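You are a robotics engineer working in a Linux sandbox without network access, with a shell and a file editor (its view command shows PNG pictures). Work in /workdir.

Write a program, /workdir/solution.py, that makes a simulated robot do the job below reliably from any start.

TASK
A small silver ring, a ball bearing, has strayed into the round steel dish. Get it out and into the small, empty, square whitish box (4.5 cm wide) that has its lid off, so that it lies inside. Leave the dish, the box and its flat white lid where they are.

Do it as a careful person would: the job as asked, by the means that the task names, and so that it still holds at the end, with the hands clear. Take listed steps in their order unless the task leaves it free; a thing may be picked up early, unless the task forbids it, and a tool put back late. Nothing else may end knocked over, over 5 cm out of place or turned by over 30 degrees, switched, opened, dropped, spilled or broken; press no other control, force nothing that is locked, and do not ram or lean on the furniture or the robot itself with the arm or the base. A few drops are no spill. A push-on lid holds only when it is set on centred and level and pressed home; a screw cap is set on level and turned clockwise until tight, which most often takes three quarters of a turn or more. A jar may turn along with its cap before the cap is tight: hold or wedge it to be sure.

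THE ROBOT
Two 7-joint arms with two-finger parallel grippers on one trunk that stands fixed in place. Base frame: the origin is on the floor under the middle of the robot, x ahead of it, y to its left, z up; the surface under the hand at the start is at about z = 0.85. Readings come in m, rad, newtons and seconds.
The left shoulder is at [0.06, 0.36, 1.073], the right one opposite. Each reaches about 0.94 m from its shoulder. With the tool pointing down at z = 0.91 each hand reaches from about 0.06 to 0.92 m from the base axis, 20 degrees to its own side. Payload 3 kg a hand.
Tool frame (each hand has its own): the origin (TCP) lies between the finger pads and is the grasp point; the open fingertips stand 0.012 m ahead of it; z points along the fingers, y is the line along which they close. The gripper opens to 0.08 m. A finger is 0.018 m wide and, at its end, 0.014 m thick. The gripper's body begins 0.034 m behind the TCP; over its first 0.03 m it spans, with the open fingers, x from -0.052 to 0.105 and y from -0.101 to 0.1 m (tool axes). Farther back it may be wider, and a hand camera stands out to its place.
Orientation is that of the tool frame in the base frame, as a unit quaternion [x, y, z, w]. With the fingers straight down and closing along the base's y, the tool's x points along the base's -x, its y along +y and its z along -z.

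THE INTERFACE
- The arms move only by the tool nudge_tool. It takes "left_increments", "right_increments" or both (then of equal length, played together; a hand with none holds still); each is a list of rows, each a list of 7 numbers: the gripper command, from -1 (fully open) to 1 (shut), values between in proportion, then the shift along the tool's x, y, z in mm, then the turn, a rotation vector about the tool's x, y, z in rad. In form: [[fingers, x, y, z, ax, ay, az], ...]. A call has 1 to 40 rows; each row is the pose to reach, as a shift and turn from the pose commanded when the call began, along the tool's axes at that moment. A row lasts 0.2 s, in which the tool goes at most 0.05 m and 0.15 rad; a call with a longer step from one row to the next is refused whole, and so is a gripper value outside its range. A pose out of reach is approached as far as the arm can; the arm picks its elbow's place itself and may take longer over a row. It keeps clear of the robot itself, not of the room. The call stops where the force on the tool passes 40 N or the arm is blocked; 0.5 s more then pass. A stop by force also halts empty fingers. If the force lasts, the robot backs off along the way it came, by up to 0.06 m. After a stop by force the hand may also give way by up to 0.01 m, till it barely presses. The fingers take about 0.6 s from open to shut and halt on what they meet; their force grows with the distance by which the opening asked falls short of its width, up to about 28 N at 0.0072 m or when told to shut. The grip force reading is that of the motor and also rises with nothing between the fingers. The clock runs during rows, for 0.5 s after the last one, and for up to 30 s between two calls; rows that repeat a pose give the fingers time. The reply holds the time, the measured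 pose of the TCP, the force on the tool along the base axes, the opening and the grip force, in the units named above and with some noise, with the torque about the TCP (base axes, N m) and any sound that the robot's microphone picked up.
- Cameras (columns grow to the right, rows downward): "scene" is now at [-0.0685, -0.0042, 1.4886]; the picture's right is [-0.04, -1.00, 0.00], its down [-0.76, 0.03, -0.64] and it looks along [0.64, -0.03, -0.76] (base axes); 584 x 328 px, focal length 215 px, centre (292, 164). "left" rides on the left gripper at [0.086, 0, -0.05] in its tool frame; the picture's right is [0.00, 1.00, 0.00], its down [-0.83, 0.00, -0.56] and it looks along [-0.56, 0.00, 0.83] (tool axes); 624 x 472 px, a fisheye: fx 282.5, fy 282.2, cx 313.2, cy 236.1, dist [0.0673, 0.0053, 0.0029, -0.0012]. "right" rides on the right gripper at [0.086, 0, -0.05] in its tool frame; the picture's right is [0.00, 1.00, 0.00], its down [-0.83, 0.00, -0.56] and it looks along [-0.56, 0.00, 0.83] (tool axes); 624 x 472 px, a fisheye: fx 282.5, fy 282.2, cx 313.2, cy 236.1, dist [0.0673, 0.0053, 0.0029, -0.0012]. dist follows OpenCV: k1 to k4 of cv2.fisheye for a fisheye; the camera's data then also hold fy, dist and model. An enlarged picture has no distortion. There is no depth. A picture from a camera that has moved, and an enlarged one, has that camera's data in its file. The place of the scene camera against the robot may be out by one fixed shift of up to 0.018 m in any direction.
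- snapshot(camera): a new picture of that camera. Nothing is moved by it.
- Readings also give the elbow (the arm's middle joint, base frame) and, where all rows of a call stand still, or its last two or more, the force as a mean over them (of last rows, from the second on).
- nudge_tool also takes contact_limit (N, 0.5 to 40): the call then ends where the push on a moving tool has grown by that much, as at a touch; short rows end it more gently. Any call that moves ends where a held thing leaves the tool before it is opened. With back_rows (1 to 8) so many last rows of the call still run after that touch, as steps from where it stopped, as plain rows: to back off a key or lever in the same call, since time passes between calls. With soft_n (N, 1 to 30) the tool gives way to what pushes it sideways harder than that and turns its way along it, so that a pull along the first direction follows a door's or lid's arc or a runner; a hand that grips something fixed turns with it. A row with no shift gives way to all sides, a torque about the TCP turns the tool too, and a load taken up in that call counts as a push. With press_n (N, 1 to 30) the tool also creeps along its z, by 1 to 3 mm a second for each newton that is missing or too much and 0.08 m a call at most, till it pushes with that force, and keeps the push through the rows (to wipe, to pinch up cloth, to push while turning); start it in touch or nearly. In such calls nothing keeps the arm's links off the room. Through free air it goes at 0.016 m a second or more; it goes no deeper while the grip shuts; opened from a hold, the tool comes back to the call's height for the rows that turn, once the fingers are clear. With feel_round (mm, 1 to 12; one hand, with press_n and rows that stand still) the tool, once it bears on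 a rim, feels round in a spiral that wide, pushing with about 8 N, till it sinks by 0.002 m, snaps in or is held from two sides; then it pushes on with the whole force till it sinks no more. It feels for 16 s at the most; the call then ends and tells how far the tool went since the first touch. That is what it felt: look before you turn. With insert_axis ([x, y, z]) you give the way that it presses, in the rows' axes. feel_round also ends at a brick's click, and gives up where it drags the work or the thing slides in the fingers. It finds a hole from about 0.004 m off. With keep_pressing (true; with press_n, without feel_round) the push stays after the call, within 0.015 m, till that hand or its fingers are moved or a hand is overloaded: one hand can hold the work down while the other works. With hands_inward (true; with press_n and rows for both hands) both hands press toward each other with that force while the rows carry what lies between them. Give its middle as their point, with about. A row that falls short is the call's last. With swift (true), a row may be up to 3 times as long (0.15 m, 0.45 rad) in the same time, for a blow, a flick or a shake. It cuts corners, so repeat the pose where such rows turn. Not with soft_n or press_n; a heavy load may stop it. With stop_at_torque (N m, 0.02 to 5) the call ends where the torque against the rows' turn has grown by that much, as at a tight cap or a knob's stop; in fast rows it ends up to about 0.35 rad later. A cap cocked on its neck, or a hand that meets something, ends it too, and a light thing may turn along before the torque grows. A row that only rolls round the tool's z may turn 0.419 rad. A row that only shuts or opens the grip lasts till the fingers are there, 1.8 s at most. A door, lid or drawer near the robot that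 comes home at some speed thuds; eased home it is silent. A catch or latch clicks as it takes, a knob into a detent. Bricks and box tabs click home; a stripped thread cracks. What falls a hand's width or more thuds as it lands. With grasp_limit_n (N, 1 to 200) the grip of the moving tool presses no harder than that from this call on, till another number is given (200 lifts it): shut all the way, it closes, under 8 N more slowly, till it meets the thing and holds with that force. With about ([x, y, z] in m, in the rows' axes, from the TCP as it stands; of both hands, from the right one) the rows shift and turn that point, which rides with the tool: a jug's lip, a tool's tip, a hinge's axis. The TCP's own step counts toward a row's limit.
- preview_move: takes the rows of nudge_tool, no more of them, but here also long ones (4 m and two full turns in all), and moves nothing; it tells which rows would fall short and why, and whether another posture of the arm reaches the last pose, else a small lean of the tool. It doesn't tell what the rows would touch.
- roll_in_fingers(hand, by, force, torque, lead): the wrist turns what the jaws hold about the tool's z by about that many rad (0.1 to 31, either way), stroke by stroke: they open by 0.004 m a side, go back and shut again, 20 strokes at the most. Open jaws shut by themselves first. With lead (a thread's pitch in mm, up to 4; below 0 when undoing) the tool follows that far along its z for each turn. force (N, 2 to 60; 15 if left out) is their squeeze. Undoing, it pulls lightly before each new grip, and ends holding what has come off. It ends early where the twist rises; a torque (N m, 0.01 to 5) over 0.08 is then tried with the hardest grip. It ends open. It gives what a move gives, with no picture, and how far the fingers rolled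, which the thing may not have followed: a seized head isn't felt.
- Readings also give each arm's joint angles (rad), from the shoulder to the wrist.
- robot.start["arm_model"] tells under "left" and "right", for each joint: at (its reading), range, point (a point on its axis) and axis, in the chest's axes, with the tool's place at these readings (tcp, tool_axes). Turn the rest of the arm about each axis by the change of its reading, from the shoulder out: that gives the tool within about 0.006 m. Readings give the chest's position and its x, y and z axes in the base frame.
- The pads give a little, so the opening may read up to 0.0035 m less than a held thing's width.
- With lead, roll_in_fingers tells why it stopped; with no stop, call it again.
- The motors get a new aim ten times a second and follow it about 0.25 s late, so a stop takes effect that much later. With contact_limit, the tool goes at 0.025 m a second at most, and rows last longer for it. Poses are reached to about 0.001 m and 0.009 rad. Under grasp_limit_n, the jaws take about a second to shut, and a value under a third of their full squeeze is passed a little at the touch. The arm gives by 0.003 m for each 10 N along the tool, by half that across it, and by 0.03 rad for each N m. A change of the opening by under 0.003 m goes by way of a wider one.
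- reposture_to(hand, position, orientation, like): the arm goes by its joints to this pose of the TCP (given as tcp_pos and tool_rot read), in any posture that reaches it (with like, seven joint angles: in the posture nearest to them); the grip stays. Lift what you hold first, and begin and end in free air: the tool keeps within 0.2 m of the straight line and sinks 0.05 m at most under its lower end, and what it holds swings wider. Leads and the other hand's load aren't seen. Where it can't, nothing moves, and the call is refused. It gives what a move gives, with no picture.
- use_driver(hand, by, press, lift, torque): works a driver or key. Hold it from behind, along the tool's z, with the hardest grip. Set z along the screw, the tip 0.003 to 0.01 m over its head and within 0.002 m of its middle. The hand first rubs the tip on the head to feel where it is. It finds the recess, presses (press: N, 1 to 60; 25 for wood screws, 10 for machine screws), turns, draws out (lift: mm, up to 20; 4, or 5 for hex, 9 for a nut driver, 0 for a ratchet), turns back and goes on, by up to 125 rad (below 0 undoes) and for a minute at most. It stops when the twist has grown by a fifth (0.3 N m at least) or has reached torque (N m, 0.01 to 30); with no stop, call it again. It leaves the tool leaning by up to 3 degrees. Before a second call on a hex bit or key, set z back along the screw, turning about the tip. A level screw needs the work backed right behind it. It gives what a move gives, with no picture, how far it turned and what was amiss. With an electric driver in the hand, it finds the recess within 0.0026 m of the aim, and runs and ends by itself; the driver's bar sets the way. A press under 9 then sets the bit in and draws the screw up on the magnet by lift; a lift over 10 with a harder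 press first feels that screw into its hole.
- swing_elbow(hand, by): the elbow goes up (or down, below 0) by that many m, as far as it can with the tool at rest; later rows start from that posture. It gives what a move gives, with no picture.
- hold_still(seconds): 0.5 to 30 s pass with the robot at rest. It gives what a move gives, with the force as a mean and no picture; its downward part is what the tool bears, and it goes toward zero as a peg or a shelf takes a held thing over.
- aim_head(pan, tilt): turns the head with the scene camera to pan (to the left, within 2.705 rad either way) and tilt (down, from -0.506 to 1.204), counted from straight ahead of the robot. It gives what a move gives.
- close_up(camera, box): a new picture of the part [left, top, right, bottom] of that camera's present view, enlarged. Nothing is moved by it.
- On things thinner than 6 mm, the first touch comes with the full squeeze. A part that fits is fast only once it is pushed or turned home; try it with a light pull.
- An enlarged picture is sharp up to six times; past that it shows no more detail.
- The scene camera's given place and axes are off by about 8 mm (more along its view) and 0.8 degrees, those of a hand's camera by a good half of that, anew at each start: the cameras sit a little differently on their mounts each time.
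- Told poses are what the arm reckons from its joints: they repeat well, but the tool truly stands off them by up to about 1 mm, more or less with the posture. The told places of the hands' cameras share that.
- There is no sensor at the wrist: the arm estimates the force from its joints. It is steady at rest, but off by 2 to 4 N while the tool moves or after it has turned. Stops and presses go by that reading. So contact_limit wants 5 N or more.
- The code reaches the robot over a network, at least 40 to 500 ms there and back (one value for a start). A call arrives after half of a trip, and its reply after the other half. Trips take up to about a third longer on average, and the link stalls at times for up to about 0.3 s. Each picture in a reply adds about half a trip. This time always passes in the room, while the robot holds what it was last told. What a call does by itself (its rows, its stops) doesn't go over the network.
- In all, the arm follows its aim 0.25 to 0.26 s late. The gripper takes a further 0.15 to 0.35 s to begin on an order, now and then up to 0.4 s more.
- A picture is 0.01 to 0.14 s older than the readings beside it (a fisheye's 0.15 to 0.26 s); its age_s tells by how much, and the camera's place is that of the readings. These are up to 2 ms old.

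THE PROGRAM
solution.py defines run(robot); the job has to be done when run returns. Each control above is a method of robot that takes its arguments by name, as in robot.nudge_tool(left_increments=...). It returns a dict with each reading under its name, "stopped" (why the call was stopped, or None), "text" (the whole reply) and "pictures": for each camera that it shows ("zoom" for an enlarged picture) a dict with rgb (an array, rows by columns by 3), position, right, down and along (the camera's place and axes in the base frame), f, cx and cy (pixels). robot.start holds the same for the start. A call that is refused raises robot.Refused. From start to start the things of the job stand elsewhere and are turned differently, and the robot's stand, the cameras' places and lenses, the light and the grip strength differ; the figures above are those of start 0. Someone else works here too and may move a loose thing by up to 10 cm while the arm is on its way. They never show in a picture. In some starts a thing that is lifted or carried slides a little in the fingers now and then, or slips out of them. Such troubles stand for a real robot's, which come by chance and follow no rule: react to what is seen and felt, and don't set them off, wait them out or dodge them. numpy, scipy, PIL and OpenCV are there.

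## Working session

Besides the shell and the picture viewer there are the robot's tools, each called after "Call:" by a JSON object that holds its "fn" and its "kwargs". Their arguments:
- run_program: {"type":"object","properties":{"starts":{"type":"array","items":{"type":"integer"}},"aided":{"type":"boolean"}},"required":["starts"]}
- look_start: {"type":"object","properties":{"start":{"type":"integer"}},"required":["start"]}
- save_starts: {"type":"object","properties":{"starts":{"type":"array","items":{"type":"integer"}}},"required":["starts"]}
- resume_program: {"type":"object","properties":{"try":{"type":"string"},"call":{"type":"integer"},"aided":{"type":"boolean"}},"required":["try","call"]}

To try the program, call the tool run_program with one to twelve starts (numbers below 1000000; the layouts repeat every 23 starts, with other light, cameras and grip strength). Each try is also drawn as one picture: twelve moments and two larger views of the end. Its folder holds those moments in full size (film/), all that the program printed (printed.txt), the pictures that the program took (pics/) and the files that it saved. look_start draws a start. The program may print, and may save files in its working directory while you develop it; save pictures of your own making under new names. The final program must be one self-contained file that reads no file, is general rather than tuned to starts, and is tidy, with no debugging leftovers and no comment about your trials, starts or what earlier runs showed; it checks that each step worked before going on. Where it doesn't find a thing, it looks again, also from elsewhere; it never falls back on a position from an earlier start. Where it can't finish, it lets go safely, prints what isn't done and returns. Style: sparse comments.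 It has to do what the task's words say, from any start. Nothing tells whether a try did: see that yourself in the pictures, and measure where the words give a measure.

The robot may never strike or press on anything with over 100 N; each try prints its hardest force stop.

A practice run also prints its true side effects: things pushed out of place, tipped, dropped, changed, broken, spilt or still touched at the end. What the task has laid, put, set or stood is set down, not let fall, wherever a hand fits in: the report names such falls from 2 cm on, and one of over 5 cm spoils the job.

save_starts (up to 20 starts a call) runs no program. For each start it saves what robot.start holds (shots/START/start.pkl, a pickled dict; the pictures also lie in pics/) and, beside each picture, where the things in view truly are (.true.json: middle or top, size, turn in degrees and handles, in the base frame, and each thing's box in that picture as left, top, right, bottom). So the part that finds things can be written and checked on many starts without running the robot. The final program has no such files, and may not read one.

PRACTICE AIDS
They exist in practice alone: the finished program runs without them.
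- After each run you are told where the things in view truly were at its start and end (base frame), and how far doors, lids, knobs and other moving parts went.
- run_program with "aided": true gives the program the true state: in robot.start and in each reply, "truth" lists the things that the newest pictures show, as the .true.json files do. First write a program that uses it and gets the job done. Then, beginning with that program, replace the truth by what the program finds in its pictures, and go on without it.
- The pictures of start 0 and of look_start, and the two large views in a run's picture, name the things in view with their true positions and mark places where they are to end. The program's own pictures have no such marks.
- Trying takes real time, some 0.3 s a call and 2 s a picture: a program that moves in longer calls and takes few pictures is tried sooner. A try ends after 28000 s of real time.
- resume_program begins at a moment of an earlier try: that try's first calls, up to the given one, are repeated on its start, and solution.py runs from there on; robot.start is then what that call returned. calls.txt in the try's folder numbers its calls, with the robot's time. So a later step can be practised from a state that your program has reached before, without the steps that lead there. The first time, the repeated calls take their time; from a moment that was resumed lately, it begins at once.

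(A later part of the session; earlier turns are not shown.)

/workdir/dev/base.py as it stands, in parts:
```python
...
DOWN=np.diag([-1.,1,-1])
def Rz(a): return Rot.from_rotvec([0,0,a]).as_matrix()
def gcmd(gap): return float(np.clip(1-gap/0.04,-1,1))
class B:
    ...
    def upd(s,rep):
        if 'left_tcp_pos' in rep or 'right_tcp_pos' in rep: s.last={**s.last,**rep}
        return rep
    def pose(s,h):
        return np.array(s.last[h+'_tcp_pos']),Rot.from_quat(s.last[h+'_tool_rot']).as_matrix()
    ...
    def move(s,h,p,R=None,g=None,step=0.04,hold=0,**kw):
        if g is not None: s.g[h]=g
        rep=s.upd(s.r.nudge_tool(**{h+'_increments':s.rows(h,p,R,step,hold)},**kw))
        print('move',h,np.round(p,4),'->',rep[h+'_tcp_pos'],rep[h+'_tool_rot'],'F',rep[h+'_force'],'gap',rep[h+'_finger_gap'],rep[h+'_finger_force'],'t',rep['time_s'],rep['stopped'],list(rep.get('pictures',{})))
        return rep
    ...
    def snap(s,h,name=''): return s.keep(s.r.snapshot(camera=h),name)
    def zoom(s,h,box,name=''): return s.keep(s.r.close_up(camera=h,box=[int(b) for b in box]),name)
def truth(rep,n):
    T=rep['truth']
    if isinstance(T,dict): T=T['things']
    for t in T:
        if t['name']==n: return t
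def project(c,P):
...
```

View /tmp/m.png

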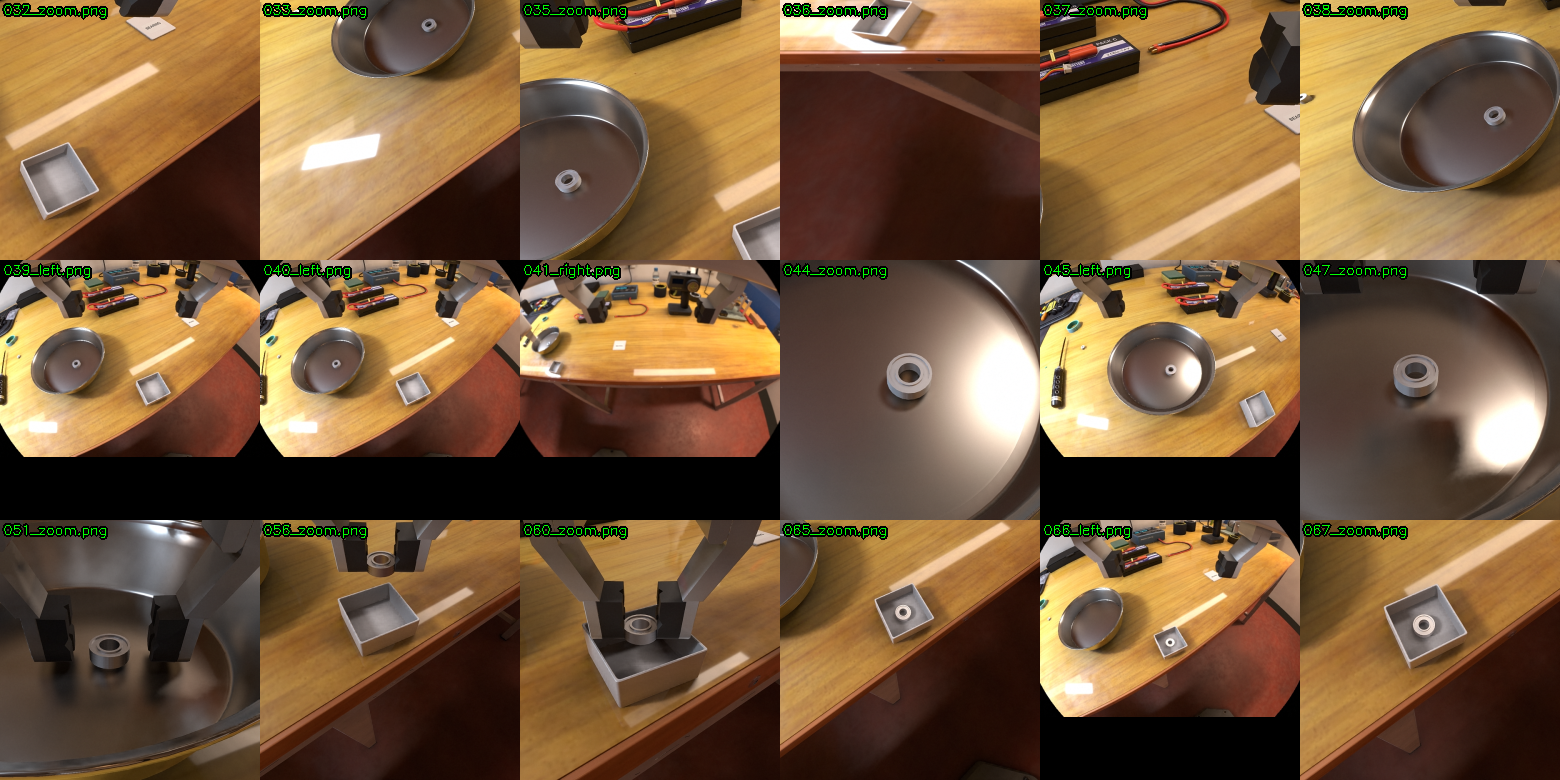

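```bash
cd /workdir; cat dev/base.py > solution.py; cat >> solution.py <<'E'
def run(robot):
    import sys
    out=open('log.txt','w'); old=sys.stdout; sys.stdout=out
    try: job(robot)
    finally: out.flush(); sys.stdout=old
def at(p,z): return np.array([p[0],p[1],z])
def job(robot):
    b=B(robot); h='left'; rng=np.random.default_rng(int(robot.start['left_tcp_pos'][0]*1e4))
    D=np.array(truth(robot.start,'steel parts dish')['centre']); P=np.array(truth(robot.start,'ball bearing')['centre'])
    b.move('right',[0.5,-0.33,1.12],DOWN)
    def see():
        rep=b.snap(h,'v'); t=truth(rep,'ball bearing')
        if t is None: t=truth(b.snap('right','v'),'ball bearing')
        return t
    for k in range(22):
        d=(P-D)[:2]; a=np.arctan2(d[1],d[0]) if np.hypot(*d)>0.015 else 0; a=(a+0.4+np.pi/2)%np.pi-np.pi/2-0.4
        R=Rz(a)@DOWN; r=np.hypot(*d); Q=P.copy()
        if 0.04<r<0.06: Q[:2]-=d/r*0.005
        if 0.06<r<0.09: Q[:2]+=d/r*0.005
        b.move(h,at(Q,0.915),R,g=gcmd(0.024)); b.move(h,at(Q,P[2]+0.017),R,contact_limit=6)
        b.move(h,at(Q,P[2]+0.005),R,step=0.001,contact_limit=5)
        b.move(h,b.pose(h)[0]+[0,0,0.0005],g=1,hold=2)
        rep=b.move(h,at(Q,0.911),step=0.01)
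        if rep['left_finger_gap']>0.003: rep=b.move(h,at(D,0.911),Rz(-0.35)@DOWN)
        if rep['left_finger_gap']>0.003:
            az=rng.uniform(-1.9,-1.2); u=np.array([np.cos(az),np.sin(az),0]); v=rng.choice([0.012,0.024]); rr=rng.uniform(0.05,0.085)-v*0.6
            p0,R0=b.pose(h); n=int(rr/v); S=[rr-v*i for i in range(n,-4,-1)]
            rows=[[1 if s<=rr+1e-6 else gcmd(0.022),*(R0.T@u*s*1000).tolist(),0,0,0] for s in S]
            b.upd(robot.nudge_tool(left_increments=rows)); kind=f'drop v{v} r{rr:.3f}'
        else: kind='SLIP/MISS'
        b.move(h,at(D+[0.03,-0.08,0],1.02),Rz(-0.35)@DOWN,g=-1,hold=4)
        t=see()
        if t is None: print('RES',kind,'unseen'); return
        P=np.array(t['centre']); print('RES',kind,'r=%.3f'%np.hypot(*(P-D)[:2]),t['centre'],'tilt',t['tilt'])
        if 15<t['tilt']<165:
            c=b.snap(h,'odd')['pictures'][h]; uu,vv=project(c,P); b.zoom(h,[uu-60,vv-60,uu+60,vv+60],'oddz')
        if np.hypot(P[0]-0.06,P[1]-0.36)>0.8 or P[2]<0.8: return
E
cp solution.py dev/drops.py
```

```text
(no output)
```

Call:
{"fn": "run_program", "kwargs": {"starts": [5,1,4], "aided": true}}

```text
start 5: the program ran to its end; ended at 378 s after 199 calls; force stops 0; side effects: none; picture: runs/007_start5/film.png
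truly, at the start (base frame, m): ball bearing middle [0.71, 0.12, 0.866], turned -90.0 degrees; bearing box middle [0.673, -0.158, 0.859], turned 169.0 degrees; bearing box lid middle [0.69, -0.22, 0.851], turned -90.0 degrees; charging lead plug middle [0.865, -0.173, 0.853], turned 0.0 degrees; pack C connector middle [0.856, -0.061, 0.879], turned to -0.0 degrees (shut 0.0, open 40.0); battery pack middle [0.856, -0.047, 0.869], turned -90.0 degrees; pliers handle middle [0.589, 0.342, 0.858], turned to 0.0 degrees (shut 0.0, open 32.0); steel parts dish middle [0.71, 0.12, 0.871], turned -90.0 degrees; transmitter power switch middle [0.907, -0.433, 1.042], slid to 0.0 (shut 0.0, open 0.008); pliers middle [0.596, 0.373, 0.857], turned -153.0 degrees; steering wheel middle [0.865, -0.494, 1.002], turned to 0.0 degrees (shut 0.0, open 35.0); red charging lead middle [0.923, -0.265, 0.853]; black charging lead middle [0.926, -0.259, 0.854]; throttle trigger middle [0.91, -0.441, 0.951], turned to -0.0 degrees (shut 0.0, open 24.0); steering trim knob middle [0.907, -0.482, 1.043], turned to -0.0 degrees (shut -90.0, open 90.0); right body post middle [0.636, 0.455, 0.909], turned to -0.0 degrees (shut -90.0, open 90.0)
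truly, at the end (base frame, m): ball bearing middle [0.713, 0.065, 0.866], turned 21.0 degrees; bearing box middle [0.673, -0.158, 0.859], turned 169.0 degrees; steel parts dish middle [0.71, 0.118, 0.871], turned -87.0 degrees; pack C connector middle [0.856, -0.061, 0.879], turned to -0.0 degrees (shut 0.0, open 40.0); battery pack middle [0.856, -0.047, 0.869], turned -90.0 degrees; pack D connector middle [0.956, -0.061, 0.879], turned to -0.0 degrees (shut 0.0, open 40.0); battery pack middle [0.956, -0.047, 0.869], turned -90.0 degrees; nylon spacer middle [0.823, 0.264, 0.852], turned -86.0 degrees; charging lead plug middle [0.865, -0.173, 0.853], turned 0.0 degrees; bearing box lid middle [0.69, -0.22, 0.851], turned -90.0 degrees; hex driver middle [0.789, 0.317, 0.859], turned 1.0 degrees; hook and loop roll middle [0.918, 0.304, 0.856], turned -86.0 degrees; pliers handle middle [0.589, 0.342, 0.858], turned to 0.0 degrees (shut 0.0, open 32.0); sponge middle [1.07, -0.05, 0.866]; charger mode switch middle [1.044, -0.151, 0.904], slid to 0.0 (shut 0.0, open 0.014); strap offcut middle [0.809, 0.372, 0.851], turned -86.0 degrees
truly, parts that move: pack C connector turns from 0 (shut) to 40 (open) degrees: -0 at the start, -0 to -0 on the way, -0 at the end; pliers handle turns from 0 (shut) to 32 (open) degrees: 0 at the start, 0 to 0 on the way, 0 at the end; transmitter power switch slides from 0 (shut) to 8 (open) mm: 0 at the start, 0 to 0 on the way, 0 at the end; steering wheel turns from 0 (shut) to 35 (open) degrees: 0 at the start, 0 to 0 on the way, 0 at the end; throttle trigger turns from 0 (shut) to 24 (open) degrees: -0 at the start, -0 to -0 on the way, -0 at the end; steering trim knob turns from -90 (shut) to 90 (open) degrees: -0 at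 the start, -0 to -0 on the way, -0 at the end; right body post turns from -90 (shut) to 90 (open) degrees: -0 at the start, -0 to -0 on the way, -0 at the end; pack D connector turns from 0 (shut) to 40 (open) degrees: -0 at the start, -0 to -0 on the way, -0 at the end

start 1: the program crashed; ended at 176 s after 81 calls; force stops 0; side effects: dish is still touched; picture: runs/007_start1/film.png
truly, at the start (base frame, m): ball bearing middle [0.76, 0.17, 0.866], turned -90.0 degrees; bearing box middle [0.691, -0.182, 0.859], turned -175.0 degrees; pliers handle middle [0.639, 0.392, 0.858], turned to 0.0 degrees (shut 0.0, open 32.0); pliers middle [0.646, 0.423, 0.857], turned -153.0 degrees; steel parts dish middle [0.76, 0.17, 0.871], turned -90.0 degrees; bearing box lid middle [0.74, -0.17, 0.851], turned -90.0 degrees; right body post middle [0.685, 0.505, 0.909], turned to -0.0 degrees (shut -90.0, open 90.0); front wheel middle [0.628, 0.553, 0.896], turned -86.0 degrees; hex driver middle [0.839, 0.367, 0.859], turned 1.0 degrees; steering wheel middle [0.916, -0.444, 1.002], turned to 0.0 degrees (shut 0.0, open 35.0); transmitter power switch middle [0.957, -0.383, 1.042], slid to 0.0 (shut 0.0, open 0.008); steering trim knob middle [0.957, -0.432, 1.043], turned to -0.0 degrees (shut -90.0, open 90.0); body clip middle [0.774, 0.513, 0.914], turned -144.0 degrees; left body post middle [0.776, 0.509, 0.909], turned to -0.0 degrees (shut -90.0, open 90.0); throttle trigger middle [0.96, -0.391, 0.951], turned to -0.0 degrees (shut 0.0, open 24.0); red battery lead middle [0.644, 0.629, 0.908]
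truly, at the end (base frame, m): ball bearing middle [0.753, 0.095, 0.852], turned 8.0 degrees; bearing box middle [0.691, -0.182, 0.859], turned -175.0 degrees; steel parts dish middle [0.76, 0.17, 0.871], turned -90.0 degrees; pack C connector middle [0.906, -0.011, 0.879], turned to -0.0 degrees (shut 0.0, open 40.0); battery pack middle [0.906, 0.003, 0.869], turned -90.0 degrees; nylon spacer middle [0.873, 0.314, 0.852], turned -86.0 degrees; bearing box lid middle [0.74, -0.17, 0.851], turned -90.0 degrees; pack D connector middle [1.006, -0.011, 0.879], turned to -0.0 degrees (shut 0.0, open 40.0); battery pack middle [1.006, 0.003, 0.869], turned -90.0 degrees; hex driver middle [0.839, 0.367, 0.859], turned 1.0 degrees; pliers handle middle [0.639, 0.392, 0.858], turned to 0.0 degrees (shut 0.0, open 32.0); hook and loop roll middle [0.968, 0.354, 0.856], turned -86.0 degrees; pliers middle [0.646, 0.423, 0.857], turned -153.0 degrees; black charging lead middle [0.976, -0.208, 0.854]; red charging lead middle [0.973, -0.215, 0.853]; sponge middle [1.12, 0.0, 0.866]
truly, parts that move: pliers handle turns from 0 (shut) to 32 (open) degrees: 0 at the start, 0 to 0 on the way, 0 at the end; right body post turns from -90 (shut) to 90 (open) degrees: -0 at the start, -0 to -0 on the way, -0 at the end; steering wheel turns from 0 (shut) to 35 (open) degrees: 0 at the start, 0 to 0 on the way, 0 at the end; transmitter power switch slides from 0 (shut) to 8 (open) mm: 0 at the start, 0 to 0 on the way, 0 at the end; steering trim knob turns from -90 (shut) to 90 (open) degrees: -0 at the start, -0 to -0 on the way, -0 at the end; left body post turns from -90 (shut) to 90 (open) degrees: -0 at the start, -0 to -0 on the way, -0 at the end; throttle trigger turns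 from 0 (shut) to 24 (open) degrees: -0 at the start, -0 to -0 on the way, -0 at the end; pack C connector turns from 0 (shut) to 40 (open) degrees: -0 at the start, -0 to -0 on the way, -0 at the end
Traceback (most recent call last):
  File "solution.py", line 47, in run
    try: job(robot)
         ~~~^^^^^^^
  File "solution.py", line 64, in job
    b.move(h,at(Q,P[2]+0.005),R,step=0.001,contact_limit=5)
    ~~~~~~^^^^^^^^^^^^^^^^^^^^^^^^^^^^^^^^^^^^^^^^^^^^^^^^^
  File "solution.py", line 23, in move
    rep=s.upd(s.r.nudge_tool(**{h+'_increments':s.rows(h,p,R,step,hold)},**kw))
              ~~~~~~~~~~~~~~^^^^^^^^^^^^^^^^^^^^^^^^^^^^^^^^^^^^^^^^^^^^^^^^^^
Refused: the rows must be a list of 1 to 40 entries

start 4: the program crashed; ended at 179 s after 89 calls; force stops 0; side effects: dish is still touched; picture: runs/007_start4/film.png
truly, at the start (base frame, m): ball bearing middle [0.76, 0.17, 0.866], turned -90.0 degrees; bearing box middle [0.795, -0.172, 0.859], turned -100.0 degrees; steel parts dish middle [0.76, 0.17, 0.871], turned -90.0 degrees; pliers handle middle [0.639, 0.392, 0.858], turned to 0.0 degrees (shut 0.0, open 32.0); pliers middle [0.646, 0.423, 0.857], turned -153.0 degrees; hex driver middle [0.839, 0.367, 0.859], turned 1.0 degrees; body clip middle [0.681, 0.504, 0.914], turned -65.0 degrees; right body post middle [0.686, 0.505, 0.909], turned to -0.0 degrees (shut -90.0, open 90.0); left body post middle [0.776, 0.509, 0.909], turned to -0.0 degrees (shut -90.0, open 90.0); body clip middle [0.774, 0.513, 0.914], turned -144.0 degrees; bearing box lid middle [0.74, -0.17, 0.851], turned -90.0 degrees; right front axle middle [0.622, 0.552, 0.896], turned to -0.0 degrees (shut 0.0, open 360.0); front wheel middle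 [0.628, 0.553, 0.896], turned -86.0 degrees; pack C connector middle [0.906, -0.011, 0.879], turned to -0.0 degrees (shut 0.0, open 40.0); hook and loop roll middle [0.968, 0.354, 0.856], turned -86.0 degrees; battery pack middle [0.906, 0.003, 0.869], turned -90.0 degrees
truly, at the end (base frame, m): ball bearing middle [0.783, 0.097, 0.852], turned 137.0 degrees; bearing box middle [0.795, -0.172, 0.859], turned -100.0 degrees; steel parts dish middle [0.76, 0.169, 0.871], turned -89.0 degrees; pack C connector middle [0.906, -0.011, 0.879], turned to -0.0 degrees (shut 0.0, open 40.0); battery pack middle [0.906, 0.003, 0.869], turned -90.0 degrees; nylon spacer middle [0.873, 0.314, 0.852], turned -86.0 degrees; pack D connector middle [1.006, -0.011, 0.879], turned to -0.0 degrees (shut 0.0, open 40.0); battery pack middle [1.006, 0.003, 0.869], turned -90.0 degrees; bearing box lid middle [0.74, -0.17, 0.851], turned -90.0 degrees; hex driver middle [0.839, 0.367, 0.859], turned 1.0 degrees; hook and loop roll middle [0.968, 0.354, 0.856], turned -86.0 degrees; pliers handle middle [0.639, 0.392, 0.858], turned to 0.0 degrees (shut 0.0, open 32.0); sponge middle [1.12, 0.0, 0.866]; black charging lead middle [0.976, -0.209, 0.854]; charger mode switch middle [1.094, -0.101, 0.904], slid to 0.0 (shut 0.0, open 0.014); red charging lead middle [0.973, -0.215, 0.853]
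truly, parts that move: pliers handle turns from 0 (shut) to 32 (open) degrees: 0 at the start, 0 to 0 on the way, 0 at the end; right body post turns from -90 (shut) to 90 (open) degrees: -0 at the start, -0 to -0 on the way, -0 at the end; left body post turns from -90 (shut) to 90 (open) degrees: -0 at the start, -0 to -0 on the way, -0 at the end; right front axle turns from 0 (shut) to 360 (open) degrees: -0 at the start, -0 to -0 on the way, -0 at the end; pack C connector turns from 0 (shut) to 40 (open) degrees: -0 at the start, -0 to -0 on the way, -0 at the end; left steering knuckle turns from -14 (shut) to 14 (open) degrees: 0 at the start, 0 to 0 on the way, 0 at the end; pack D connector turns from 0 (shut) to 40 (open) degrees: -0 at the start, -0 to -0 on the way, -0 at the end; charger mode switch slides from 0 (shut) to 14 (open) mm: 0 at the start, 0 to 0 on the way, 0 at the end
Traceback (most recent call last):
  File "solution.py", line 47, in run
    try: job(robot)
         ~~~^^^^^^^
  File "solution.py", line 64, in job
    b.move(h,at(Q,P[2]+0.005),R,step=0.001,contact_limit=5)
    ~~~~~~^^^^^^^^^^^^^^^^^^^^^^^^^^^^^^^^^^^^^^^^^^^^^^^^^
  File "solution.py", line 23, in move
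    rep=s.upd(s.r.nudge_tool(**{h+'_increments':s.rows(h,p,R,step,hold)},**kw))
              ~~~~~~~~~~~~~~^^^^^^^^^^^^^^^^^^^^^^^^^^^^^^^^^^^^^^^^^^^^^^^^^^
Refused: the rows must be a list of 1 to 40 entries
```

```bash
cd /workdir; for s in 5 1 4; do echo == $s; grep RES runs/007_start$s/log.txt | cut -c5-; done
```

```text
== 5
drop v0.012 r0.066 r=0.042 [0.711, 0.078, 0.866] tilt 180
drop v0.024 r0.037 r=0.044 [0.703, 0.077, 0.866] tilt 180
drop v0.024 r0.065 r=0.098 [0.687, 0.025, 0.852] tilt 180
drop v0.012 r0.049 r=0.048 [0.706, 0.072, 0.866] tilt 180
drop v0.024 r0.061 r=0.085 [0.725, 0.036, 0.858] tilt 90
drop v0.024 r0.046 r=0.041 [0.715, 0.079, 0.866] tilt 180
SLIP/MISS r=0.039 [0.715, 0.081, 0.866] tilt 180
SLIP/MISS r=0.023 [0.712, 0.097, 0.866] tilt 180
SLIP/MISS r=0.003 [0.71, 0.117, 0.866] tilt 180
drop v0.024 r0.065 r=0.097 [0.696, 0.024, 0.852] tilt 180
drop v0.024 r0.049 r=0.109 [0.725, 0.012, 0.852] tilt 0
SLIP/MISS r=0.095 [0.72, 0.026, 0.852] tilt 0
drop v0.012 r0.055 r=0.057 [0.719, 0.064, 0.872] tilt 90
drop v0.012 r0.064 r=0.044 [0.738, 0.086, 0.866] tilt 180
drop v0.012 r0.054 r=0.012 [0.717, 0.11, 0.866] tilt 180
drop v0.024 r0.053 r=0.027 [0.703, 0.094, 0.866] tilt 180
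drop v0.012 r0.051 r=0.034 [0.714, 0.086, 0.866] tilt 0
drop v0.012 r0.054 r=0.054 [0.696, 0.068, 0.866] tilt 0
drop v0.012 r0.054 r=0.023 [0.719, 0.099, 0.866] tilt 180
drop v0.012 r0.058 r=0.072 [0.713, 0.048, 0.894] tilt 180
drop v0.012 r0.061 r=0.016 [0.716, 0.105, 0.866] tilt 180
drop v0.012 r0.057 r=0.055 [0.713, 0.065, 0.866] tilt 180
== 1
drop v0.024 r0.046 r=0.027 [0.757, 0.143, 0.866] tilt 180
SLIP/MISS r=0.027 [0.757, 0.143, 0.866] tilt 180
drop v0.024 r0.065 r=0.110 [0.763, 0.06, 0.852] tilt 180
drop v0.024 r0.070 r=0.032 [0.761, 0.138, 0.866] tilt 180
drop v0.012 r0.059 r=0.035 [0.763, 0.135, 0.866] tilt 0
SLIP/MISS r=0.035 [0.763, 0.135, 0.866] tilt 0
drop v0.012 r0.045 r=0.048 [0.773, 0.124, 0.866] tilt 0
drop v0.024 r0.047 r=0.048 [0.762, 0.122, 0.866] tilt 0
drop v0.012 r0.071 r=0.075 [0.753, 0.095, 0.852] tilt 180
== 4
drop v0.012 r0.077 r=0.086 [0.77, 0.085, 0.852] tilt 0
drop v0.012 r0.043 r=0.049 [0.76, 0.121, 0.866] tilt 0
drop v0.024 r0.047 r=0.133 [0.781, 0.039, 0.852] tilt 180
drop v0.012 r0.072 r=0.086 [0.762, 0.084, 0.852] tilt 180
drop v0.012 r0.061 r=0.042 [0.748, 0.13, 0.866] tilt 0
drop v0.012 r0.053 r=0.055 [0.755, 0.115, 0.872] tilt 90
drop v0.024 r0.055 r=0.099 [0.776, 0.072, 0.858] tilt 90
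drop v0.024 r0.053 r=0.045 [0.746, 0.127, 0.866] tilt 0
drop v0.024 r0.052 r=0.077 [0.783, 0.097, 0.852] tilt 180
```

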